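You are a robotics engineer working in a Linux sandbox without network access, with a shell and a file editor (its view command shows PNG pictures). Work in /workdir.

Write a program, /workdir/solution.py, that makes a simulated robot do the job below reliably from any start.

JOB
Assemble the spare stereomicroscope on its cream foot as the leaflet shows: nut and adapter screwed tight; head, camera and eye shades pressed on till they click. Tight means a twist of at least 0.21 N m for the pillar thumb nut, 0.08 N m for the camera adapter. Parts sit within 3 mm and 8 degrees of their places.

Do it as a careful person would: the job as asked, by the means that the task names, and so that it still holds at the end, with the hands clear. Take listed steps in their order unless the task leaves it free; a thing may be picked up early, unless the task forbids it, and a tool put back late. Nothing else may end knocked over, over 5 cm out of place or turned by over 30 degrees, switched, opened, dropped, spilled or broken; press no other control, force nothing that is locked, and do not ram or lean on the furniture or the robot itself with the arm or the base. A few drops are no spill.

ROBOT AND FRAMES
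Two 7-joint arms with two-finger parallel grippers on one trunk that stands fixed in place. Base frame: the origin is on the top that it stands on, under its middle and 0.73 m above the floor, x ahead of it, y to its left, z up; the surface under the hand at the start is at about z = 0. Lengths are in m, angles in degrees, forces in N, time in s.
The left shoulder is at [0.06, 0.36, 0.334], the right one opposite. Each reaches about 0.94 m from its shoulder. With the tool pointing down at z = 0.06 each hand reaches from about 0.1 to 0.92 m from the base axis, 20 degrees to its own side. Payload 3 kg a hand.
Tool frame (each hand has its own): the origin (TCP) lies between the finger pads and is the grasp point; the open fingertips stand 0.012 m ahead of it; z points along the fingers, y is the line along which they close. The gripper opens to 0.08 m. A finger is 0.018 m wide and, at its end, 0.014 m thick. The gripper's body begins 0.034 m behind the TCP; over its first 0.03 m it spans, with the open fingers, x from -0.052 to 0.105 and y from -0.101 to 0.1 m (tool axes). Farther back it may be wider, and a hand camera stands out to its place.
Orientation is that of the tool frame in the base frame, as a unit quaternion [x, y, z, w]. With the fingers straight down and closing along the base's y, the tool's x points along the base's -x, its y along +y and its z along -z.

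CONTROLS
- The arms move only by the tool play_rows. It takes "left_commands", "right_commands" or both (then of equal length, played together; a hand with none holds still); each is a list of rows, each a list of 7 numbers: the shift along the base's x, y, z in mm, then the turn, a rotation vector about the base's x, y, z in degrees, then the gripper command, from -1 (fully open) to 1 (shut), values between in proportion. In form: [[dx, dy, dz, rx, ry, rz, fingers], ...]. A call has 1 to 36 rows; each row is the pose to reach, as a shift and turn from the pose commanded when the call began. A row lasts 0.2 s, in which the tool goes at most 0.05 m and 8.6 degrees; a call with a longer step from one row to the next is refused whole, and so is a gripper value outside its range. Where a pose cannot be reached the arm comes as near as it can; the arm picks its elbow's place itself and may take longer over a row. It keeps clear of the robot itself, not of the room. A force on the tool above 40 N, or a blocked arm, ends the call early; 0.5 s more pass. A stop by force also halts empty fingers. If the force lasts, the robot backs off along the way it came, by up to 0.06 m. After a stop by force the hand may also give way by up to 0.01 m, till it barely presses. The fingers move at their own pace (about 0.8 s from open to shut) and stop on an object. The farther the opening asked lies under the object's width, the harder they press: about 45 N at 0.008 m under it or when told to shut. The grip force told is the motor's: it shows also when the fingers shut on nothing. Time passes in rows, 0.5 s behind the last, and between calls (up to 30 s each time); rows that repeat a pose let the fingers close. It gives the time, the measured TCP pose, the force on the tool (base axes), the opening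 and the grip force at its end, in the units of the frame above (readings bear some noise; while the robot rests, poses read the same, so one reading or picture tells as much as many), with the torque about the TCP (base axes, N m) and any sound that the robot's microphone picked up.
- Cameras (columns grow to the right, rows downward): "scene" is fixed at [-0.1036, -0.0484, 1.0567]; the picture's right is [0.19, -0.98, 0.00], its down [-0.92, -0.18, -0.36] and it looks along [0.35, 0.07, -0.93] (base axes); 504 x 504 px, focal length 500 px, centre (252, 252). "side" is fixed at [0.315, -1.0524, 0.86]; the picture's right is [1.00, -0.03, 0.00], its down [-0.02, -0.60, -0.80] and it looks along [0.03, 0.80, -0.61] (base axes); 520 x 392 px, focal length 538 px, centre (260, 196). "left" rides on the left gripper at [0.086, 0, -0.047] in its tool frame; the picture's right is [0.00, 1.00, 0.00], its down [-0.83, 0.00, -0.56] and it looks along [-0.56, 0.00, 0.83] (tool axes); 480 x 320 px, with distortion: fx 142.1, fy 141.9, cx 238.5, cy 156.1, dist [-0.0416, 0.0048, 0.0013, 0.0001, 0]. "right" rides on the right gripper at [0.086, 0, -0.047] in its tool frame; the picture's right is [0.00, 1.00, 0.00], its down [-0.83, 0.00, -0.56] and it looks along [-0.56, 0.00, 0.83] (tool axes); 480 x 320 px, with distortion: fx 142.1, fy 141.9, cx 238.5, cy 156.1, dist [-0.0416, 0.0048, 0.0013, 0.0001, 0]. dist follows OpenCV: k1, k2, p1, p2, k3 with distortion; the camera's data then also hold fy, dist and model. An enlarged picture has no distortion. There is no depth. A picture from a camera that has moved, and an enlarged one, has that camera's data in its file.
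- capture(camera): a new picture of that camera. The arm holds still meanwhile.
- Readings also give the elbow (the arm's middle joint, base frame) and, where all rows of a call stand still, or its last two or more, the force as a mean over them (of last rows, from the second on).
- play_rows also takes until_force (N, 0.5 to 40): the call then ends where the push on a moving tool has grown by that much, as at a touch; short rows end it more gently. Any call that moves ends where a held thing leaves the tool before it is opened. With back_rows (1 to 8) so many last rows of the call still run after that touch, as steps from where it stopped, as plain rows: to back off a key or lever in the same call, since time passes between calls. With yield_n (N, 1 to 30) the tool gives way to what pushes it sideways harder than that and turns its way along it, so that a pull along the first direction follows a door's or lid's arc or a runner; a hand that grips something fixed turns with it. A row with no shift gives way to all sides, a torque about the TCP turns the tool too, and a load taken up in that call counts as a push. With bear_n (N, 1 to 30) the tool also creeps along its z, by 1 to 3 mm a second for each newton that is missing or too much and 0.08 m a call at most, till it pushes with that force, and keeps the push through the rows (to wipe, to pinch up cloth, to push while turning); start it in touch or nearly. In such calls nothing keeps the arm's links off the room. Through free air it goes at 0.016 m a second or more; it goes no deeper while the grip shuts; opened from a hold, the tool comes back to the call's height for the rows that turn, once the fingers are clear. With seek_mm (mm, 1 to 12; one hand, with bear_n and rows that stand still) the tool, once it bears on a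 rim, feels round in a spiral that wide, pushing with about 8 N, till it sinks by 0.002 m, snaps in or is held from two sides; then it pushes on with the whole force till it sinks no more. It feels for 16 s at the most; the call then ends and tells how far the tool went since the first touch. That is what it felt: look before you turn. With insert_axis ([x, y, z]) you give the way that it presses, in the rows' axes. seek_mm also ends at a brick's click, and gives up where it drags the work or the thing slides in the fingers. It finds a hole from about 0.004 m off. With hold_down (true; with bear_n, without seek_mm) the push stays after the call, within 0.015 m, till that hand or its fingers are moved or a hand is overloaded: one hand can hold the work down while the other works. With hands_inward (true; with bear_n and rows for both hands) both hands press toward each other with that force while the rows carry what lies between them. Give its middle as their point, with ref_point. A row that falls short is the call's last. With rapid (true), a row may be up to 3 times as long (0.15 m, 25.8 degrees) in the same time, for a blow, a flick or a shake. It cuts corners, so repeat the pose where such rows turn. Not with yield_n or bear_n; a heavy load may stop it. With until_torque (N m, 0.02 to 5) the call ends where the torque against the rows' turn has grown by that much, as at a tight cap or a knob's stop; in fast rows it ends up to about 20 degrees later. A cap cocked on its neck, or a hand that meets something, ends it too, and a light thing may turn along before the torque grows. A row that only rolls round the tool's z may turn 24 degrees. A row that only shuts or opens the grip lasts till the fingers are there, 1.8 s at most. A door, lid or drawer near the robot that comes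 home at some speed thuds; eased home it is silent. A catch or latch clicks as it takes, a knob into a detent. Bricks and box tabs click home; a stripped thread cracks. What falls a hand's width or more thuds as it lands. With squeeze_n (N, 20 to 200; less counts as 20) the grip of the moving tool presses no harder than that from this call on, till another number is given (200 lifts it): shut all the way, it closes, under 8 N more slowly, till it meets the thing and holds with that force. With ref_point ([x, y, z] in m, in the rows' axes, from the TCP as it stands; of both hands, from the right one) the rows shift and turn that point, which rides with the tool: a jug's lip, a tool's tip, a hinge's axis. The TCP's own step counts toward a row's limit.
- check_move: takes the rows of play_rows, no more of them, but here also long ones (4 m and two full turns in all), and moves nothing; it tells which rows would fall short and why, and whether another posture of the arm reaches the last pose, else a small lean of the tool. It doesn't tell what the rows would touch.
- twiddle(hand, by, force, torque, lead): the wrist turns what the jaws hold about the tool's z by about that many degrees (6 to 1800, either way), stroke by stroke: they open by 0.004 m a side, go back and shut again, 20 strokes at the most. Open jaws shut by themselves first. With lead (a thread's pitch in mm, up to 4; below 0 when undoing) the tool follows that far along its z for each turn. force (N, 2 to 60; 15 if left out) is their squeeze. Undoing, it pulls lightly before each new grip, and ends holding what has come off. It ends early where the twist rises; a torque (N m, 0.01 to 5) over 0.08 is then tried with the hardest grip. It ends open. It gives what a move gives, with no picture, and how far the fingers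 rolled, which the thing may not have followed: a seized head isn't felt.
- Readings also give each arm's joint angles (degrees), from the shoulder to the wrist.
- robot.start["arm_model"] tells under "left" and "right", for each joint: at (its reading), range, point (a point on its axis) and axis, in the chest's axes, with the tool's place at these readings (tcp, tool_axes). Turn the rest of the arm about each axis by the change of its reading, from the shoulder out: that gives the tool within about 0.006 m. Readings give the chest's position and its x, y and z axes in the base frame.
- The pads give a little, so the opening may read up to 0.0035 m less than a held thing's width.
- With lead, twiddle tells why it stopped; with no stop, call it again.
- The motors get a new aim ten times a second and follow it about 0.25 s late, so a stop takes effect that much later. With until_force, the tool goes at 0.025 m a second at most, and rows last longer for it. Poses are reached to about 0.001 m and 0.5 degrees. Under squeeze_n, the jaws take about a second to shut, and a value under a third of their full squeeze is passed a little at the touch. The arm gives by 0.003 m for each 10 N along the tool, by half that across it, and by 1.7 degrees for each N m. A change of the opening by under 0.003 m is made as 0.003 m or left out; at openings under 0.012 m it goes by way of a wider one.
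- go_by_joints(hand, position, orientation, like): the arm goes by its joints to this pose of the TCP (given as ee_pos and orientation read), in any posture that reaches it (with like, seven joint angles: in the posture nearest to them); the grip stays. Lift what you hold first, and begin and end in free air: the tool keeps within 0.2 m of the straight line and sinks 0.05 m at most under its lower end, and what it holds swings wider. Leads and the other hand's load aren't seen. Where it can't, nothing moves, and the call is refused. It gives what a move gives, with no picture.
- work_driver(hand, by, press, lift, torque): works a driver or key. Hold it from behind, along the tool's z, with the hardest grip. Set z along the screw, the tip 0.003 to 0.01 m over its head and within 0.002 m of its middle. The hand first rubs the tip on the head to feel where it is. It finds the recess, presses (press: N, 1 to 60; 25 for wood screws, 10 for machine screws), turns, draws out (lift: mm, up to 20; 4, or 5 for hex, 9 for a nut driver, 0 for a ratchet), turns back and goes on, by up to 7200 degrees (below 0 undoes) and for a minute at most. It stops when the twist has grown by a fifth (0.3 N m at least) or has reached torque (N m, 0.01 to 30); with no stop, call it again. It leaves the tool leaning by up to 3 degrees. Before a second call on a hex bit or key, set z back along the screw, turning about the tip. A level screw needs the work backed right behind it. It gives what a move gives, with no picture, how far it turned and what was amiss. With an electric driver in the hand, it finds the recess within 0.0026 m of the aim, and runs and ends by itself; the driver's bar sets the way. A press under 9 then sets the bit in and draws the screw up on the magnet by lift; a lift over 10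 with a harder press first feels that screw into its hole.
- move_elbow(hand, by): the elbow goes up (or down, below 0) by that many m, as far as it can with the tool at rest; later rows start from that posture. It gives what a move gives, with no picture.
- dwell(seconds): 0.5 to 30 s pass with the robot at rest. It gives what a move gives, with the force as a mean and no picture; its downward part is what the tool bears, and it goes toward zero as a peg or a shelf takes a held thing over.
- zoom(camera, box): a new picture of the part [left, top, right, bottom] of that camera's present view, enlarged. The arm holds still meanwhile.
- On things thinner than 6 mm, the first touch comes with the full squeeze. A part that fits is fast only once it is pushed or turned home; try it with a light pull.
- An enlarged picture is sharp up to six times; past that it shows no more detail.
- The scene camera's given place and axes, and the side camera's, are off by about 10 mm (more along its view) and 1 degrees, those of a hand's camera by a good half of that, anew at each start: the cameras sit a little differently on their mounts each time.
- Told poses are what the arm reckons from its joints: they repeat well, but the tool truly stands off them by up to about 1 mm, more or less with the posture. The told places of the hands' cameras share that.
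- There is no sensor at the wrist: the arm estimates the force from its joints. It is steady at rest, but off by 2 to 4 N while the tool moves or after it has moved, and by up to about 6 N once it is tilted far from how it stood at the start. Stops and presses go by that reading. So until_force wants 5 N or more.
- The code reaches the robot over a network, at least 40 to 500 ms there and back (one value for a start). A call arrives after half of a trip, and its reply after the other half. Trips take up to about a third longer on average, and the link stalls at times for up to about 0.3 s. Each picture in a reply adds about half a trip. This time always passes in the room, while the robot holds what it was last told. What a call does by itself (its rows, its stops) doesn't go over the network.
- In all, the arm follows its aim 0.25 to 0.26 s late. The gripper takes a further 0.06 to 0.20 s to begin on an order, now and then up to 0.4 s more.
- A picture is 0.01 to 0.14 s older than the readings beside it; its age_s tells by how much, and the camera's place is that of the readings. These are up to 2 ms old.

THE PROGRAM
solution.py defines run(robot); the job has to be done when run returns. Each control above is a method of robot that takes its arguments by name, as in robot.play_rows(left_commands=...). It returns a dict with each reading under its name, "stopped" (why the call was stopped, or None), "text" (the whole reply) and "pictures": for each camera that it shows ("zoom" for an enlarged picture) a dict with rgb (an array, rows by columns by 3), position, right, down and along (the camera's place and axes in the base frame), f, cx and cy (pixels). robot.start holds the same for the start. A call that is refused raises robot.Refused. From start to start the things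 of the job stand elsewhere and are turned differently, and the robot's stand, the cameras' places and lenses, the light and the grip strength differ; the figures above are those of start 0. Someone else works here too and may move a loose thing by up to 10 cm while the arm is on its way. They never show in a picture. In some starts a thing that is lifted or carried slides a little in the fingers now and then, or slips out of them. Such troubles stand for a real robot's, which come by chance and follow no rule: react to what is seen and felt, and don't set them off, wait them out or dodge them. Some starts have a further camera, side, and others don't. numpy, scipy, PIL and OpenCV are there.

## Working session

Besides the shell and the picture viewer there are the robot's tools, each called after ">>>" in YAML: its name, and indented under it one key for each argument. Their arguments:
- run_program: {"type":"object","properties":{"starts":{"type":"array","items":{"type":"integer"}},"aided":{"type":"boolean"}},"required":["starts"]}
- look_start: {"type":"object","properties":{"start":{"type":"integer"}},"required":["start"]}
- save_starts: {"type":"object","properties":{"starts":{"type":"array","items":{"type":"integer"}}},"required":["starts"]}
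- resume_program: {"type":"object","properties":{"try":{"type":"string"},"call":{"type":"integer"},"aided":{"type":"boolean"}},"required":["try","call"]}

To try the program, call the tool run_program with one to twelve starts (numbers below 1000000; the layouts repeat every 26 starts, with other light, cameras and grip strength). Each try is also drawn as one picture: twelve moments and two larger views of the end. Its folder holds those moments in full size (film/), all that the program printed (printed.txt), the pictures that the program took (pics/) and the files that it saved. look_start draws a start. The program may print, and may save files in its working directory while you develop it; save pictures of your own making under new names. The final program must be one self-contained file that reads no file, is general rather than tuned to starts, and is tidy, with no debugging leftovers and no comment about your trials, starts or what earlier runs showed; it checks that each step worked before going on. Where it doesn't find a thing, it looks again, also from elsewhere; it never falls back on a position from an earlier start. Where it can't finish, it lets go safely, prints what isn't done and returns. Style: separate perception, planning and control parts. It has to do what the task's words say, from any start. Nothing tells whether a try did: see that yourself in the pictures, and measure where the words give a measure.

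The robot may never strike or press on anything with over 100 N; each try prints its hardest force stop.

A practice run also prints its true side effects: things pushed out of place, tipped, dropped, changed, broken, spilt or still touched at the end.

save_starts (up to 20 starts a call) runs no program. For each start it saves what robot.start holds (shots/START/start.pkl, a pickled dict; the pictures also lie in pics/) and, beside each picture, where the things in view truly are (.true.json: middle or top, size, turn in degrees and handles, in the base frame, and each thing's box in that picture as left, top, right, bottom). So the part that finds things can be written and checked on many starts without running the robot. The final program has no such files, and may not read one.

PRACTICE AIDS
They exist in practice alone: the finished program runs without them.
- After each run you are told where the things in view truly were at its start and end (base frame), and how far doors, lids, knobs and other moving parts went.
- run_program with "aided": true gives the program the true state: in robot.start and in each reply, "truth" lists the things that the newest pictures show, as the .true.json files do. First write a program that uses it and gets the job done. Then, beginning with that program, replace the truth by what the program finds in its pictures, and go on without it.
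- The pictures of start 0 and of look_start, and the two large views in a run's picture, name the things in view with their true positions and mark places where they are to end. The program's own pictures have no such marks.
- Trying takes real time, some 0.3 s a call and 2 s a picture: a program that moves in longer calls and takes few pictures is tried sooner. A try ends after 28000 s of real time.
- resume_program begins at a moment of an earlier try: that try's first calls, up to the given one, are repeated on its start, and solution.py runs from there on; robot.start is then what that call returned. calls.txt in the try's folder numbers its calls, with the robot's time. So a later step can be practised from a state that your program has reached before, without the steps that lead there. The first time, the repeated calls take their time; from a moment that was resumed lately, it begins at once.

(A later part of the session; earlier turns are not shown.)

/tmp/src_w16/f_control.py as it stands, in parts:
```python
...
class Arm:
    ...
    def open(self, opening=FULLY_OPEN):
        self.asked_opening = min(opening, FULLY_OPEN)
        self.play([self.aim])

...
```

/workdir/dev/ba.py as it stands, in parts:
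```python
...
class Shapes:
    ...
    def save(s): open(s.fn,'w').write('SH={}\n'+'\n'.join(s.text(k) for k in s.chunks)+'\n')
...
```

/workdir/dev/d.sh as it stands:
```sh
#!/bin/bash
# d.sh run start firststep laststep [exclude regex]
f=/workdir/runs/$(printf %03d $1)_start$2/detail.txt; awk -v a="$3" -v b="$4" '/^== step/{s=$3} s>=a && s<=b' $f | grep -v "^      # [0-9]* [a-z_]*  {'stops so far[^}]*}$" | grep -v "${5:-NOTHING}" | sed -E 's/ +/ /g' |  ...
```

```bash
cd /workdir && W=170 dev/d.sh 82 43 7 7 | grep -av "ROUTE\|find_load" | cut -c1-170 | sed -n '1,22p'; grep -an "force" runs/082_start48/detail.txt runs/082_start51/detail.txt runs/080_start46/detail.txt runs/080_start38/detail.txt | grep -av "until_force\|grown" | cut -c1-210 | head -12; grep -a "EXAM" runs/082_start43/detail.txt | head -3
```

```text
== step 7 focus wheel call 362 t 766.3 foot [341.8 -48.4 -89.1] head 0.0
 pick right [ 83. 176. 10.] up 1.00 grip [ 0. 0. 18. 0. -15. 0.] cost 3.0 2.2 0.1 [ 77. 15. 9. 139. 29. 19. -77.] [ 69. 60. -5. 71. -34. 118. 1.]
 v86 find_loose focus wheel [-0.7 0.8 -0.2 -0. -0.1 -0. ] 0.82 
 v86 bears_out focus wheel [-0.1 0.1 -0.3 -0.1 -0.1 -0. ] 0.86 col 0.86
 v87 find_loose focus wheel [ 0. 0.2 -0.1 -0.1 -0.1 0. ] 0.76 
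 v87 bears_out focus wheel [-0.1 0.2 -0.1 -0. -0.1 0. ] 0.77 col 0.87
 feel 371 8 free [ 0.2 -0.2 0. -0.2 0.3 0.1] [-0.2 -0.7 0.7]
 closed 372 36.4 37.8
 # 374 play_rows stopped in row 26 (right hand): the held thing left the tool; the commanded pose is now the measured one {'heard': 'thud'}
!! focus wheel: the right arm was held up: stopped in row 26 (right hand): the held thing left the tool; the commanded pose is now the measured one
follow False [341.8 -48.4 0. 0. 0. -89.1]
 EXAM focus wheel [93, 94, 95] up [ 0. -0. -1.] [466. -59. 10.]
 EXAM eyepiece [96, 97, 98] up [0. 0. 1.] [122. -88. 25.]
loose 11 [('camera adapter', 411, -169), ('focus wheel', 466, -59)] missing [] top [-0.05 -0.61 0.73 0.54] easel [array([490.3, -64.4, 1.8])]
!! focus wheel: no hand can take the focus wheel where it lies
follow False [341.8 -48.4 0. 0. 0. -89.1]
 EXAM focus wheel [104, 105, 106] up [ 0. -0. -1.] [466. -59. 10.]
loose 11 [('camera adapter', 411, -169), ('focus wheel', 466, -59)] missing [] top [-0.05 -0.61 0.73 0.54] easel [array([490.3, -64.4, 1.8])]
!! focus wheel: no hand can take the focus wheel where it lies
follow False [341.8 -48.4 0. 0. 0. -89.1]
 EXAM focus wheel [113, 114, 115] up [-0. -0. -1.] [466. -59. 10.]
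loose 11 [('camera adapter', 411, -169), ('focus wheel', 466, -59)] missing [] top [-0.05 -0.61 0.73 0.54] easel [array([490.3, -64.4, 1.8])]
runs/082_start48/detail.txt:17:      # 180 play_rows stopped in row 4 (right hand): the force on the tool passed its limit at 40 N (the readings are from after the stop); the commanded pose is now the measured 
runs/082_start48/detail.txt:19:      # 181 play_rows stopped in row 4 (right hand): the force on the tool passed its limit at 40 N (the readings are from after the stop); the commanded pose is now the measured 
runs/082_start48/detail.txt:21:      # 182 play_rows stopped in row 3 (right hand): the force on the tool passed its limit at 40 N (the readings are from after the stop); the commanded pose is now the measured 
runs/082_start48/detail.txt:38:      # 265 play_rows stopped in row 4 (left hand): the force on the tool passed its limit at 40 N (the readings are from after the stop); the commanded pose is now the measured o
runs/082_start48/detail.txt:40:      # 266 play_rows stopped in row 3 (left hand): the force on the tool passed its limit at 40 N (the readings are from after the stop); the commanded pose is now the measured o
runs/082_start51/detail.txt:282:      # 459 play_rows stopped in row 6 (left hand): the force on the tool passed its limit at 40 N (the readings are from after the stop); the commanded pose is now the measured 
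runs/080_start46/detail.txt:32:      # 186 play_rows stopped in row 3 (right hand): the force on the tool passed its limit at 40 N (the readings are from after the stop); the commanded pose is now the measured 
runs/080_start38/detail.txt:31:      # 130 play_rows stopped in row 6 (left hand): the force on the tool passed its limit at 40 N (the readings are from after the stop); the commanded pose is now the measured o
  EXAM focus wheel [93, 94, 95] up [ 0. -0. -1.] [466. -59.  10.]
  EXAM eyepiece [96, 97, 98] up [0. 0. 1.] [122. -88.  25.]
  EXAM focus wheel [104, 105, 106] up [ 0. -0. -1.] [466. -59.  10.]
```

```bash
cd /workdir && python3 -c "
from PIL import Image
im=Image.open('runs/082_start43/film.png'); im.crop((0,600,1280,1000)).save('m.png')"
```

```text
(no output)
```

View /workdir/m.png

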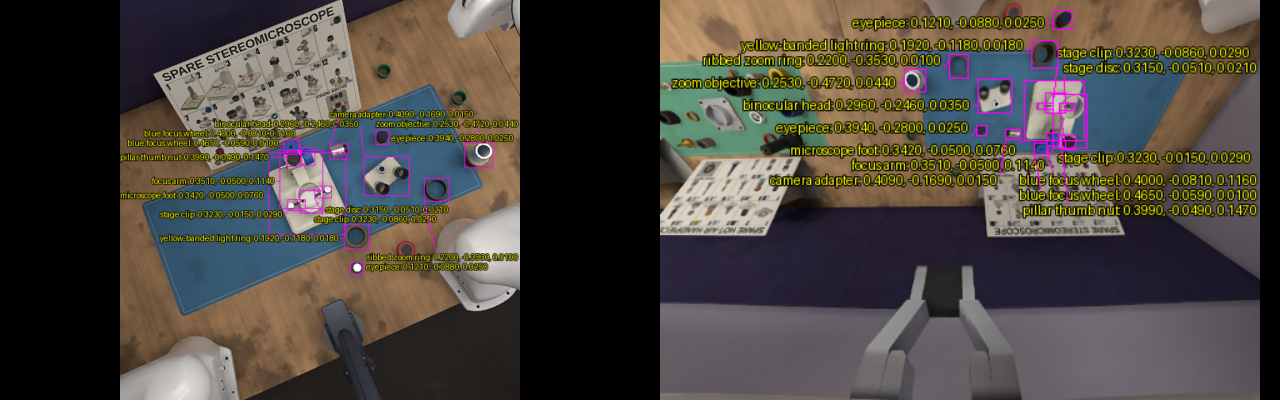

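```bash
cd /workdir && wc -l src/*.py && cat src/g_bench.py
```

```text
   103 src/a_geometry.py
   132 src/b_solids.py
   208 src/b_xkit.py
   314 src/c_vision.py
   163 src/c_wsurvey.py
    95 src/d_kinematics.py
   325 src/e_planning.py
   133 src/f_control.py
   386 src/g_bench.py
   124 src/h_eyes.py
   114 src/i_mover.py
   344 src/j_observer.py
   204 src/k_handler.py
   364 src/l_job.py
  3009 total
# ======================================================================================
# Planning: what is on the bench, and how a part gets from one place to another
# ======================================================================================

@dataclass(eq=False)
class Part:
    kind: Kind
    pose: np.ndarray

    @property
    def centre(self):
        return transform(self.pose, self.kind.centre)

    @property
    def solids(self):
        return placed(self.kind.solids, self.pose)

    @property
    def toppled(self):
        return abs(self.pose[2, 2] - self.kind.usual_rest[2, 2]) > 0.05

    def overlaps(self, other):
        """Whether the two parts' ground plans cut each other by more than a little."""
        plans = [cv2.convexHull(np.float32(transform(p.pose, p.kind.hull)[:, :2] / MM)) for p in (self, other)]
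        return cv2.intersectConvexConvex(*plans)[0] > 0.15 * min(map(cv2.contourArea, plans))

    @property
    def blocks(self):
        return [block_round(solid) for solid in self.solids if solid.top - solid.bottom > 0.5 * MM]


def joined(parts, frame=np.eye(4)):
    """Several parts taken as one."""
    solids = placed([solid for part in parts for solid in part.solids], inverse(frame))
    return Part(Kind("assembly", solids, period=360), frame)


@dataclass
class Bench:
    room: list = field(default_factory=list)        # walls, and what has not been looked at
    fixtures: list = field(default_factory=lambda: [Part(STAND, np.eye(4))])
    fitted: list = field(default_factory=list)      # the foot, and the parts on it in the leaflet's order
    loose: list = field(default_factory=list)
    perched: Part = None                            # a part that sits on its parent but is not home yet
    head_turn: float = 0.0                          # how far the head is turned from its place

    @property
    def foot(self):
        return self.fitted[0]

    def parts(self, *without):
        return [part for part in self.fixtures + self.fitted + self.loose + [self.perched] if part not in (*without, None)]

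    def blocks(self, *without):
        return self.room + [block for part in self.parts(*without) for block in part.blocks]

    def find(self, kind, which=0):
        return [part for part in self.fitted if part.kind is kind][which]

    def parent(self, step):
        return self.find(step.parent, step.which)

    def seat(self, step):
        return self.parent(step).pose @ step.seat

    def level(self, kind):
        """How many loose fits lie between the foot and a part on it."""
        return 0 if kind is FOOT else 1 + self.level(next(step.parent for step in LEAFLET if step.kind is kind))

    def floor_under(self, point):
        """The spot under a point, on the foot's top or else on the table."""
        over_foot = (np.abs(transform(inverse(self.foot.pose), point)[:2]) < FOOT_SIZE[:2]).all()
        return np.append(point[:2], FOOT_SIZE[2] if over_foot else 0.0)

    def inside_another(self, part):
        others = Obstacles([block for other in self.parts(part) for block in other.blocks])
        return others.clearance(transform(part.pose, part.kind.mass_centre)[None], 0) < -4 * MM

    def forget(self, part):
        self.loose = [other for other in self.loose if other is not part]
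        self.perched = None if part is self.perched else self.perched

    def move_from(self, part, change):
        """Moves a fitted part, and all that were put on after it."""
        for later in filter(None, self.fitted[self.fitted.index(part):] + [self.perched]):
            later.pose = change @ later.pose

    def reseat(self):
        """Puts the fitted parts where they belong on the foot."""
        for part, step in zip(self.fitted[1:], LEAFLET):
            part.pose = self.seat(step) @ turn(z=self.head_turn if step.kind is HEAD else 0)


@dataclass
class Dock:
    """A place where a part is taken or left: its pose, the turns that make no difference, and the straight way out."""
    pose: np.ndarray
    turns: list
    way: np.ndarray
    length: float
    gape: float             # how much wider than the part the fingers are there
    depth: float = 0.0      # how near to the pose the hand goes
    hull: np.ndarray = None     # points on a part that may as well be drawn out along the fingers
    fall: np.ndarray = None     # how a part that is left on the table settles, in its own frame

    @cached_property
    def poses(self):
        return self.pose @ np.array(self.turns)

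    def opening(self, grip):
        return min(grip.width + self.gape, FULLY_OPEN)

    def over_table(self, grip):
        """For each of the turns, whether a hand with this grip comes from above and stays off the table."""
        tools, balls = along(self.poses @ grip.tool, self.way, self.depth), hand_balls(self.opening(grip))
        lowest = (tools[:, 2, :3] @ balls[:, :3].T + tools[:, 2, 3:] - balls[:, 3]).min(axis=1)
        return (tools[:, 2, 2] < 0.3) & (lowest > MM)

    def ways(self, tool, obstacles):
        """The ways out for a tool pose, each with its cost."""
        if abs(tool[:3, 1] @ self.way) < 0.3:
            yield 0.0, self.way
        if self.hull is not None and -0.98 < tool[2, 2] < -0.4:
            swept = self.hull - np.linspace(0.01, self.length, 8)[:, None, None] * tool[:3, 2]
            if obstacles.clearance(swept, 0.0).min() > 4 * MM:
                yield 1.0, -tool[:3, 2]


def table_dock(part):
    kind, turns = part.kind, part.kind.turns()
    if kind.reversible and part.toppled:
        turns += [choice @ shift(z=2 * kind.centre[2]) @ turn(y=180) for choice in turns]
    return Dock(part.pose, turns, UP, 0.1, 14 * MM, hull=transform(part.pose, kind.outline))


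def seat_dock(step, seat):
    return Dock(seat, step.kind.turns(), seat[:3, 2], step.entry * MM + 0.06, 10 * MM,
                step.stop * MM if step.action == "slide" else 0.0)


@dataclass
class Approach:
    """How one arm comes to a dock with a certain grip."""
    cost: float
    dock: Dock
    turn: np.ndarray        # the one chosen of the dock's turns
    way: np.ndarray
    posture: np.ndarray     # at the far end of the way
    inner: np.ndarray       # and at the dock

    @property
    def landing(self):
        """Where a part that is left on the table comes to rest."""
        return self.dock.pose @ self.turn @ self.dock.fall


@dataclass
class Transfer:
    cost: float
    hand: str
    grip: Grip
    pick: Approach
    place: Approach


def best_approach(planner, grip, dock):
    """The least awkward way to bring a grip to a dock, or None."""
    balls = hand_balls(dock.opening(grip))
    body, fingers = balls[:len(HAND_BALLS)], balls[len(HAND_BALLS):]
    tools, possible = dock.poses @ grip.tool, dock.over_table(grip)
    if possible.any():
        possible[possible] = planner.hand_clearance(along(tools[possible], dock.way, dock.depth), balls) > 0.2 * MM
    options = []
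    for choice, tool in itertools.compress(zip(dock.turns, tools), possible):
        for cost, way in dock.ways(tool, planner.obstacles):
            path = [along(tool, way, length) for length in np.linspace(dock.length, dock.depth, 7)]
            body_room = planner.hand_clearance(path, body).min()
            finger_room = planner.hand_clearance(path[:-1] + [along(path[-1], way, 5 * MM)], fingers).min()
            if body_room > 3 * MM and finger_room > 1.5 * MM:
                cost += 4 * shortfall(body_room, 0.025) + 3 * shortfall(finger_room, 0.008)
                options.append((cost, choice, way, path))
    best = None
    for crowding, choice, way, path in sorted(options, key=lambda option: option[0]):
        if best and crowding > best.cost - 0.5:
            break
        strain, postures = planner.best_run(path)
        if crowding + strain < (best.cost if best else np.inf) and (
                strain < 3 or Router(planner, PARKED, postures[0], balls).promising()):
            best = Approach(crowding + strain, dock, choice, way, postures[0], postures[-1])
    return best


def seat_costs(planners, step, seat):
    """The costs of the ways to bring a step's part to its seat."""
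    for grip, planner in itertools.product(step.kind.grips, planners.values()):
        approach = best_approach(planner, grip, seat_dock(step, seat))
        if approach:
            yield approach.cost + grip.cost


def best_turning(planner, step, part):
    """The best approach to screw a part down, if the hand has room to turn all round; else None."""
    grip, dock = SCREWING_GRIPS[step.kind], seat_dock(step, part.pose)
    sweep = [part.pose @ choice @ mm(z=-step.stop) @ grip.tool for choice in dock.turns]
    return best_approach(planner, grip, dock) if planner.hand_clearance(sweep, HAND_BALLS).min() > 3 * MM else None


def steadying_options(planners, head):
    """The ways to take the head from its side: cost, hand, grip and approach."""
    for (hand, planner), grip in itertools.product(planners.items(), STEADYING_GRIPS):
        approach = best_approach(planner, grip, Dock(head.pose, [np.eye(4)], -(head.pose @ grip.tool)[:3, 2], 0.05, 0.02))
        if approach:
            yield approach.cost + grip.cost, hand, grip, approach


def best_transfer(planners, choices, source, targets, penalty):
    """The hand and the grip that best suit the source and one of the targets; or None. The targets differ only in
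    place and are listed by preference. `penalty` rates a hand and a grip by past trouble."""
    found = []
    choices = [grip for grip in choices if all(dock.over_table(grip).any() for dock in (source, *targets[:1]))]
    for cost, hand, grip in sorted(((grip.cost + penalty(hand, grip), hand, grip) for grip in choices for hand in planners),
                                   key=lambda option: option[0]):
        if len(found) > 20 or any(cost > transfer.cost - 1 for transfer in found):
            break
        pick = best_approach(planners[hand], grip, source)
        place = pick and next(filter(None, (best_approach(planners[hand], grip, target) for target in targets)), None)
        if place:
            found.append(Transfer(cost + pick.cost + place.cost, hand, grip, pick, place))
    return min(found, key=lambda transfer: transfer.cost, default=None)


def pinch(points, tool):
    """What the pads meet of a part's points: the middle, the width, and how many mm the contacts are from the
    pads' edges. None if the contacts do not face each other."""
    x, y, z = transform(inverse(tool), points).T
    inset = np.minimum(9 * MM - np.abs(x), 11 * MM - np.abs(z - MM))
    if not (inset > 2 * MM).any():
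        return None
    low, high = y[inset > -3 * MM].min(), y[inset > -3 * MM].max()
    contacts = [(inset > 2 * MM) & (np.abs(y - side) < 1.2 * MM) for side in (low, high)]
    if not all(contact.any() for contact in contacts) or np.hypot(*(
            along[contacts[0]].mean() - along[contacts[1]].mean() for along in (x, z))) > 4 * MM:
        return None
    return (low + high) / 2, high - low, min(inset[contact].max() for contact in contacts) / MM


def grip_bodies(kind):
    """What a part can be held by: a frame whose y is a way to close the fingers on it, and its points."""
    if not kind.period:
        return [(shift(*kind.centre) @ face, np.vstack([kind.skin[0], kind.hull])) for face in (np.eye(4), turn(x=90))]
    faces = [turn(z=angle) for angle in range(0, int(kind.period), 90)] + [turn(x=90), turn(x=-90)]
    return [(block_round(solid).pose @ face, np.vstack([solid.skin(2 * MM), solid.corners()]))
            for solid in kind.solids if solid.top - solid.bottom > 0.014 for face in faces]


@cache
def spare_grips(kind):
    """Grips from all round a part, some of them with the fingertips only, for one that does not stand as it should."""
    itself, found = Obstacles(Part(kind, np.eye(4)).blocks), []
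    for (frame, points), pitch in itertools.product(grip_bodies(kind), range(-180, 180, 10)):
        for back, aside in itertools.product(range(0, 36, 5), (0, -6, 6, -12, 12, -24, 24, -34, 34)):
            tool = frame @ turn(y=pitch) @ mm(aside, 0, back) @ FINGERS_DOWN
            middle, width, inset = pinch(points, tool) or (0, 0, 0)
            tool, width = tool @ shift(y=middle), round(width, 4)
            if 0.012 < width < 0.064 and all(itself.clearance(carried(tool, balls), balls[:, 3]) > room for balls, room in (
                    (hand_balls(width + 14 * MM), 2.5 * MM), (hand_balls(width + 4 * MM), MM))):
                found.append(Grip(tool, width, 11 - min(inset, 7) + np.linalg.norm(tool[:3, 3] - kind.mass_centre) / 0.012))
    return found


def free_spots(bench):
    """Places on the table that both hands reach, the roomiest first and well apart."""
    spots = np.array([(x, y, 0.04) for x in np.arange(0.2, 0.56, 0.02) for y in np.arange(-0.4, 0.41, 0.02)
                      if np.hypot(x - 0.06, abs(y) - 0.36) > 0.25])
    room = Obstacles(bench.blocks()).clearance(spots[:, None], 0.06) - 0.1 * np.abs(spots[:, 1]) ** 2
    chosen = []
    for spot in spots[np.argsort(-room)][:np.count_nonzero(room > 0)]:
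        if all(np.linalg.norm(spot[:2] - other) > 0.12 for other in chosen):
            chosen.append(tuple(spot[:2]))
    return chosen[:6]


def spot_docks(spots, kind, rest):
    """For each way to leave a part so that it settles in a rest, the docks at these spots."""
    for twin in kind.turns(180) if rest[2, 2] < 0.9 else [np.eye(4)]:
        for pose in kind.leanings(rest @ twin):
            turns = [inverse(pose) @ turn(z=angle) @ pose for angle in range(0, 360, 15)]
            yield [Dock(shift(*spot) @ pose, turns, UP, 0.1, 14 * MM, fall=inverse(pose) @ rest @ twin) for spot in spots]


@dataclass
class Shove:
    """How shut fingers push a part over the table."""
    hand: str
    approach: Approach      # down behind the part
    path: list              # the tool's poses from there on
    change: np.ndarray      # how the part should move


SHOVE_LENGTH, SWIVEL = 0.07, 20.0
WORK_ZONE = ((0.338, -0.15), (0.39, 0.2))       # where the foot's middle lets the hands get at all the seats
SHOVING_GRIPS = [Grip(mm(z=4 + abs(pitch) / 6) @ turn(y=pitch) @ mm(z=12) @ FINGERS_DOWN, 0.0, 0.0)
                 for pitch in (0, 20, -20, 40)]


def best_push(planners, planners_without, contact, way, change):
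    """The best shove at a point of a part's side, along `way` at first, that moves the part by `change`; or None."""
    headings, found = np.array([turn(z=angle) for angle in range(0, 360, 30)]), []
    for room, grip, hand in itertools.product((0.015, 0.024), SHOVING_GRIPS, planners):
        start, planner = shift(*contact - room * way), planners_without[hand]
        touching = shift(*contact - 0.01 * way) @ headings @ grip.tool
        paths = [[blend(start @ choice @ grip.tool, change @ tool, share) for share in np.linspace(0, 1, 7)]
                 for choice, tool in zip(headings, touching)]
        free = ((planner.hand_clearance(paths, hand_balls(0.0)).min(axis=1) > 2 * MM)
                & (planners[hand].hand_clearance(touching, HAND_BALLS) > 2 * MM))
        dock = Dock(start, list(headings[free]), UP, 0.1, 0.0, hull=start[None, :3, 3] + 0.01 * UP)
        approach = free.any() and best_approach(planners[hand], grip, dock)
        if approach:
            path = next(path for path, choice in zip(paths, headings) if np.allclose(choice, approach.turn))
            runs, (count,) = planner.foresee(approach.inner[None], path)
            cost = approach.cost + planner.strain(runs)[0]
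            if count == len(path) and cost < np.inf:
                found.append((cost, Shove(hand, approach, path, change)))
    return min(found, key=lambda option: option[0], default=(0, None))[1]


def shoving_ways(bench, part):
    """The free directions in which a shove takes a part toward more room, the best first."""
    others, spots = Obstacles(bench.blocks(part)), np.array(free_spots(bench) or [(0.3, 0)])
    hull = transform(part.pose, part.kind.outline)

    def promise(move):
        place = part.centre + move
        return others.clearance((place + 0.05 * UP)[None], 0.1) - np.linalg.norm(spots - place[:2], axis=1).min() / 2

    ways = [way for way in (turn(z=angle)[:3, 0] for angle in range(0, 360, 20))
            if promise(SHOVE_LENGTH * way) > promise(0) + 0.005
            and others.clearance(hull + np.linspace(0.01, SHOVE_LENGTH + 0.01, 8)[:, None, None] * way, 0.0).min() > MM]
    return sorted(ways, key=lambda way: -promise(SHOVE_LENGTH * way))


def best_shove(planners, planners_without, bench, part):
    """A shove for a part that lies where no hand can take it, or None."""
    middle, hull = transform(part.pose, part.kind.mass_centre) * (1, 1, 0), transform(part.pose, part.kind.hull)
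    shoves = (best_push(planners, planners_without, middle + ((hull - middle) @ way).min() * way, way,
                        shift(*SHOVE_LENGTH * way)) for way in shoving_ways(bench, part))
    return next(filter(None, shoves), None)


def misplacement(foot):
    """How many mm a pose of the foot lies outside the work zone. Each degree by which the axles do not point to the
    left and the right counts as two."""
    outside = np.linalg.norm(foot[:2, 3] - np.clip(foot[:2, 3], *WORK_ZONE))
    return np.hypot(outside / MM, 2 * wrap(90 - heading(foot), 180))


def foot_pushes(foot):
    """Pushes at the foot's sides: the point, the direction and how the foot moves. Pushed in the middle of a side it
    slides; pushed at a side's end it turns about a point near its far end."""
    angle = np.clip(wrap(90 - heading(foot), 180), -SWIVEL, SWIVEL)
    for side, (depth, width) in zip(range(0, 360, 90), 2 * [(72, 56), (87, 42)]):
        frame = foot @ turn(z=side)
        way, pivot = -frame[:3, 0], frame @ mm(y=-90 * np.sign(angle))
        yield (frame @ mm(depth, width * np.sign(angle)))[:3, 3], way, pivot @ turn(z=angle) @ inverse(pivot)
        for length in (0.025, 0.045):
            yield (frame @ mm(depth))[:3, 3], way, shift(*length * way)


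def room_beside(parts, foot, change):
    """How near the foot comes to some parts when it is pushed, even if it goes a little too far."""
    poses = np.array([blend(foot.pose, change @ foot.pose, share) for share in (0.4, 0.8, 1, 1.2)])
    obstacles = Obstacles([block for part in parts for block in part.blocks])
    return obstacles.clearance(carried(poses, foot.kind.hull[::2]), 0.0).min()


def best_foot_shove(planners, planners_without, bench, home):
    """The shove that best sets the foot right without straying far from `home`, or None."""
    foot, others, options = joined(bench.fitted, bench.foot.pose), bench.parts(*bench.fitted), []
    for contact, way, change in foot_pushes(foot.pose):
        goal = change @ foot.pose
        if misplacement(goal) < misplacement(foot.pose) - 6 and room_beside(others, foot, change) > 0.01:
            options.append((misplacement(goal) + 0.3 * gap(goal, home) / MM, contact, way, change))
    shoves = (best_push(planners, planners_without, *push) for _, *push in sorted(options, key=lambda option: option[0]))
    return next(filter(None, shoves), None)
```

```bash
cd /workdir && cat src/l_job.py
```

```text
# ======================================================================================
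# The job
# ======================================================================================

class Job:
    ATTEMPTS = 16
    EASY = 6.5          # the cost up to which the work at a seat leaves the arms room to spare
    AWKWARD = 11        # the cost of a transfer from which it is worth making way for a better one

    def __init__(self, robot):
        self.bench = Bench()
        self.mover = Mover(Link(robot), self.bench)
        self.observer = Observer(self.mover)
        self.surveyor = Surveyor(self.mover, self.observer)
        self.handler = Handler(self.mover, self.observer)
        self.troubles, self.attempted, self.relayed = [], None, []
        self.offered = False    # whether the present step's part has been taken toward its seat
        self.tolerated = 16     # the foot's misplacement up to which it is left as it stands

    def penalty(self, hand, grip):
        """What speaks against a hand and a grip from the troubles of the present step."""
        surplus = sum(1 if hand == other else -1 for other, _ in self.troubles)
        return 3 * max(surplus, 0) + 3 * sum(grip is used for _, used in self.troubles)

    def holder(self):
        return next((hand for hand, load in self.mover.loads.items() if load), None)

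    def plan_fetch(self, part, step, *without):
        """The best transfer of a part to its seat, or None. A part to be pressed has to be held near its axis."""
        perched, choices = part is self.bench.perched, part.kind.grips
        source = replace(seat_dock(step, part.pose), depth=0.0) if perched else table_dock(part)
        if part.toppled and not perched:
            choices = choices + [grip for grip in spare_grips(part.kind)
                                 if step.action != "press" or np.hypot(*grip.tool[:2, 3]) < 0.016]
        return best_transfer(self.mover.planners(part, *without), choices, source,
                             [seat_dock(step, self.bench.seat(step))], self.penalty)

    def plan_relay(self, part, spots, *without):
        """The best transfer of a part to one of the spots, the right way up or else as near to that as can be; or None."""
        kind, source, planners = part.kind, table_dock(part), self.mover.planners(part, *without)
        spare = [grip for grip in spare_grips(kind) if source.over_table(grip).any()]
        for rest in [kind.usual_rest] + [rest for rest in kind.rests[1:] if rest[2, 2] > part.pose[2, 2] - 0.1]:
            best = None
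            for targets in spot_docks(spots, kind, rest):
                transfer = best_transfer(planners, kind.grips + spare, source, targets, self.penalty)
                if transfer and (not best or transfer.cost < best.cost - 2):
                    best = transfer
                if best and best.cost < self.AWKWARD:
                    break
            if best:
                return best
        return None

    def redirect(self, hand, docks):
        """Plans anew where a hand takes its load, as it holds it now. Tells whether one of the docks will do."""
        load, planner = self.mover.loads[hand], self.mover.planner(hand)
        grip = Grip(inverse(load.in_tool), load.grip.width, 0.0)
        place = next(filter(None, (best_approach(planner, grip, dock) for dock in docks)), None)
        load.place = place or load.place
        return bool(place)

    def put_down(self, hand):
        kind, spots = self.mover.loads[hand].part.kind, free_spots(self.bench)
        places = (dock for rest in kind.rests for docks in spot_docks(spots, kind, rest) for dock in docks)
        if not self.redirect(hand, places):
            raise Trouble(f"there is no place to put the {kind.name} down")
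        self.handler.set_down(hand)

    def next_move(self, part, step, *without):
        """The transfer that best takes a part toward its seat, straight or by way of the table, and the whole cost."""
        straight = self.plan_fetch(part, step, *without)
        options = [(straight.cost if straight else np.inf, straight)]
        spots = free_spots(self.bench) if options[0][0] > self.AWKWARD else []
        while relay := spots and self.plan_relay(part, spots, *without):
            landed = Part(part.kind, relay.place.landing)
            after = self.plan_fetch(landed, step, part, *without)
            if after or part.toppled:
                options.append((relay.cost + (after.cost if after else 25) + 15 * self.relayed.count(part), relay))
                break
            spots.remove(min(spots, key=lambda spot: np.linalg.norm(spot - landed.centre[:2])))
        return min(options, key=lambda option: option[0])

    def in_the_way(self, part, step, limit):
        """The loose parts without which a part would get toward its seat for less than `limit`, the worst first."""
        others = [other for other in self.bench.loose if other is not part]
        cost, transfer = self.next_move(part, step, *others)
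        if cost >= limit:
            return []
        hindrances = {}
        for other in others:
            planner = self.mover.planner(transfer.hand, part, *(rest for rest in others if rest is not other))
            hindered = best_transfer({transfer.hand: planner}, [transfer.grip], transfer.pick.dock, [transfer.place.dock],
                                     self.penalty)
            hindrances[other] = hindered.cost - transfer.cost if hindered else np.inf
        return sorted((other for other in others if hindrances[other] > 2), key=hindrances.get, reverse=True)

    def choose(self, step):
        """The part to move next for this step, and its transfer if it has one."""
        self.bench.reseat()
        parts = [self.bench.perched] if self.bench.perched else [p for p in self.bench.loose if p.kind is step.kind]
        cost, transfer, part = min(((*self.next_move(part, step), part) for part in sorted(parts, key=lambda p: p.toppled)),
                                   key=lambda option: option[0])
        for hindered in parts if cost > self.AWKWARD + 4 else ():
            for other in self.in_the_way(hindered, step, cost - 8):
                relay = self.relayed.count(other) < 2 and self.plan_relay(other, free_spots(self.bench))
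                if relay and relay.cost < cost - 4:
                    return other, relay
        return part, transfer

    def push_clear(self, part, step):
        """Shoves a part to where it can be taken. One that is out of reach for that too is looked for anew."""
        planners = self.mover.planners(part)
        if part is self.bench.perched or not list(seat_costs(planners, step, self.bench.seat(step))):
            raise Trouble(f"no hand can get at the seat of the {part.kind.name}")
        shove = best_shove(self.mover.planners(), planners, self.bench, part)
        if not shove:
            self.bench.forget(part)
            raise Surprise(f"no hand can take the {part.kind.name} where it lies")
        part.pose = self.handler.shove(shove, part, 10)
        self.observer.examine(part, 0.03)
        if part not in self.bench.loose:
            raise Surprise(f"the {part.kind.name} has rolled away")

    def carry(self, transfer, part, step):
        """Picks a part up, and sets it down again if it is bound for the table. Tells whether it is still held."""
        self.attempted = transfer.hand, transfer.grip
        self.handler.pick(transfer, part, step)
        if transfer.place.dock.fall is not None:
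            self.relayed.append(part)
            self.handler.set_down(transfer.hand)
        return bool(self.holder())

    def workable(self):
        """Rehearses the steps to come with the foot as it stands. Tells whether the hands can do them with ease."""
        if abs(wrap(90 - heading(self.bench.foot.pose), 180)) > 15:
            return False
        mover = self.mover.without_loose_parts()
        bench = mover.bench

        def screwing_costs(step, part):
            helpers = [(0, planner) for planner in mover.planners().values()] if step.parent is not HEAD else (
                (cost, mover.planner(other_hand(hand), other_posture=approach.inner))
                for cost, hand, _, approach in steadying_options(mover.planners(), bench.find(HEAD)))
            return (cost + turning.cost for cost, planner in helpers if (turning := best_turning(planner, step, part)))

        for step in LEAFLET[len(bench.fitted) - 1:]:
            seat = bench.seat(step)
            needs = [seat_costs(mover.planners(), step, seat)]
            if step.action == "screw":
                needs.append(screwing_costs(step, Part(step.kind, seat @ mm(z=step.stop))))
            if not all(any(cost < self.EASY for cost in costs) for costs in needs):
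                return False
            bench.fitted.append(Part(step.kind, seat))
        return True

    def plan_foot(self, mover, home):
        return best_foot_shove(mover.planners(), mover.planners(*mover.bench.fitted), mover.bench, home)

    def clear_foot(self, step, home):
        """Takes away a part that hinders the foot's next shove. Tells whether there was one to take."""
        shove = self.plan_foot(self.mover.without_loose_parts(), home)
        if not shove:
            return False
        foot, fingers = joined(self.bench.fitted, self.bench.foot.pose), carried(np.array(shove.path), hand_balls(0.0))
        room = {part: min(room_beside([part], foot, shove.change), Obstacles(part.blocks).clearance(fingers, 0.02).min())
                for part in self.bench.loose}
        spots = [spot for spot in free_spots(self.bench) if gap(shift(*spot), shove.change @ foot.pose) > 0.2]
        for part in sorted(room, key=room.get):
            relay = spots and room[part] < 0.02 and self.relayed.count(part) < 2 and self.plan_relay(part, spots)
            if relay:
                self.carry(relay, part, step)
                return True
        return False

    def arrange_foot(self, step):
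        """Pushes the foot till it stands square in the work zone, unless the hands can do all the work where it is."""
        bench, home = self.bench, self.bench.foot.pose
        if misplacement(home) > self.tolerated and not self.workable():
            for _ in range(20):
                shove = self.plan_foot(self.mover, home)
                if shove:
                    bench.foot.pose = self.handler.shove(shove, bench.foot, 26)
                    bench.reseat()
                    self.surveyor.measure_foot()
                if misplacement(bench.foot.pose) < 16 or not shove and (self.workable() or not self.clear_foot(step, home)):
                    break
        self.tolerated = misplacement(bench.foot.pose) + 10

    def at_hand(self, step):
        """Whether the place of a part for this step is known."""
        return any(part.kind is step.kind and part not in self.bench.fitted for part in self.surveyor.known())

    def search(self, step):
        """Scans the table till there is a part to go on with. One that has been at its seat and is nowhere on the
        table is taken to be still there, till a close look tells otherwise."""
        for _ in OTHER_PLACES:
            self.surveyor.review()
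            if self.offered and step.kind in self.surveyor.missing() and not (self.holder() or self.bench.perched):
                self.offered = not self.at_hand(step)
                self.bench.perched = Part(step.kind, self.bench.seat(step))
            if self.at_hand(step):
                return
        raise Trouble(f"the {step.kind.name} is not to be seen anywhere")

    def fetch(self, step):
        """Takes a part for this step with a hand that can bring it to its seat, after any moves that this needs."""
        if not self.at_hand(step):
            self.search(step)
        self.arrange_foot(step)
        for _ in range(8):
            part, transfer = self.choose(step)
            if not transfer:
                self.push_clear(part, step)
            elif self.carry(transfer, part, step):
                return
        raise Trouble(f"the {step.kind.name} gets no nearer to its seat")

    def steady_head(self, offset, step=None):
        """Takes the head from its side and sets it right, so that the other hand has room for a step's screwing."""
        options = steadying_options(self.mover.planners(), self.bench.find(HEAD))
        for _, hand, grip, approach in sorted(options, key=lambda option: option[0] + self.penalty(*option[1:3])):
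            planner = self.mover.planner(other_hand(hand), self.bench.perched, other_posture=approach.inner)
            if step is None or best_turning(planner, step, self.bench.perched):
                self.attempted = hand, grip
                return self.handler.steady_head(hand, grip, approach, offset)
        raise Trouble("no hand can steady the head")

    def tighten(self, step):
        """Screws the perched part down. Returns the hand that did it."""
        if step.parent is HEAD:
            self.steady_head(turn(z=self.bench.head_turn), step)
        part, grip = self.bench.perched, SCREWING_GRIPS[step.kind]
        options = [(approach.cost + self.penalty(hand, grip), hand, approach)
                   for hand, planner in self.mover.planners(part).items()
                   for approach in [best_turning(planner, step, part)] if approach]
        if not options:
            raise Trouble(f"no hand can turn the {step.kind.name}")
        _, hand, approach = min(options, key=lambda option: option[0])
        if not self.handler.screw(hand, approach, step):
            self.handler.inspect(hand, step)
            raise Trouble(f"the {step.kind.name} turns without getting tight")
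        return hand

    def place(self, step):
        """Puts this step's part on its parent. Returns the hand that did it."""
        if not self.holder():
            self.fetch(step)
        hand, self.offered = self.holder(), True
        self.handler.mount(hand, step)
        return hand

    def attempt(self, step):
        if step.action == "press":
            self.place(step)
            return
        if step.action != "screw":
            hand = self.place(step)
        else:
            if not self.bench.perched:
                self.handler.inspect(self.place(step), step)
            hand = self.tighten(step)
        offset = self.handler.inspect(hand, step)
        askew = abs(wrap(heading(offset), step.kind.period)) if step.kind.period else 0
        if offset[2, 3] > 2.8 * MM or max(angle_between(offset[:3, 2], UP), askew) > 6:
            raise Trouble(f"the {step.kind.name} sits {offset[2, 3] / MM:.0f} mm high and {askew:.0f} degrees off")

    def free_hands(self):
        """Gets the hands out of their docks. Returns the hand, if any, that left its load in its dock."""
        emptied = None
        for hand, arm in self.mover.arms.items():
            load, docked = self.mover.loads[hand], self.mover.exits[hand] is not None
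            if hand != self.mover.steadying:
                self.mover.withdraw(hand)
            if load and not arm.grasps(load.grip.width):
                self.mover.loads[hand], emptied = None, hand if docked else None
        self.handler.free_head()
        return emptied

    def over_seat(self, hand, step):
        aside = (inverse(self.bench.seat(step)) @ self.mover.arms[hand].pose)[:2, 3]
        return np.linalg.norm(aside) < step.kind.radius + 0.02

    def recover(self, step, trouble):
        """Finds out how things stand after a trouble. A part that would not go in twice is put down for a new grip."""
        emptied = self.free_hands()
        if emptied and self.over_seat(emptied, step):
            with suppress(Surprise):
                self.handler.inspect(emptied, step)
        if isinstance(trouble, Surprise):
            self.search(step)
        hand = self.holder()
        if hand:
            load = self.mover.loads[hand]
            load.failures += 1
            if load.failures > 1 or load.part.kind is not step.kind or not self.redirect(
                    hand, [seat_dock(step, self.bench.seat(step))]):
                self.put_down(hand)

    def prepare(self):
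        self.mover.lift_hands()
        for _ in range(3):
            try:
                return self.surveyor.explore()
            except Trouble as trouble:
                print(f"Looking over the bench: {trouble}")
        raise Trouble("the bench could not be surveyed")

    def do(self, step):
        self.troubles, self.attempted, self.relayed, self.offered, last = [], None, [], False, None
        for _ in range(self.ATTEMPTS):
            try:
                if last:
                    self.recover(step, last)
                self.attempt(step)
            except Trouble as trouble:
                print(f"{step.kind.name}: {trouble}")
                self.troubles += [self.attempted] if self.attempted else []
                self.attempted, last = None, trouble
            else:
                self.bench.fitted.append(Part(step.kind, self.bench.seat(step)))
                self.bench.perched = None
                return
        raise Trouble(f"the {step.kind.name} could not be fitted")

    def centre_head(self):
        """Looks whether the pressing has pushed or turned the head aside in its loose fit, and sets it right."""
        for attempt in range(4):
            offset, head = self.observer.head_offset(), self.bench.find(HEAD)
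            carried = self.bench.fitted[self.bench.fitted.index(head):]
            centres = transform(inverse(head.pose), [part.centre for part in carried])
            miss = np.linalg.norm(transform(offset, centres) - centres, axis=1).max() / MM
            if miss < (2, 2, 2.5, 3)[attempt]:
                return
            if attempt < 3:
                with suppress(Trouble):
                    self.steady_head(offset)
                self.free_hands()
        raise Trouble(f"the head stays {miss:.0f} mm beside its place")

    def let_go(self):
        """Puts down what is still held and takes both arms away, as far as that can be done safely."""
        with suppress(Trouble):
            self.free_hands()
            if self.holder():
                self.put_down(self.holder())
        for hand in HANDS:
            with suppress(Trouble):
                self.mover.park(hand)

    def run(self):
        try:
            self.prepare()
            for step in LEAFLET:
                self.do(step)
            self.centre_head()
            print("The microscope is assembled.")
        except Trouble as trouble:
            left = [step.kind.name for step in LEAFLET[max(len(self.bench.fitted) - 1, 0):]]
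            print(f"Stopped: {trouble}. Not fitted: {', '.join(left) or 'nothing'}.")
        self.let_go()


def run(robot):
    Job(robot).run()
```

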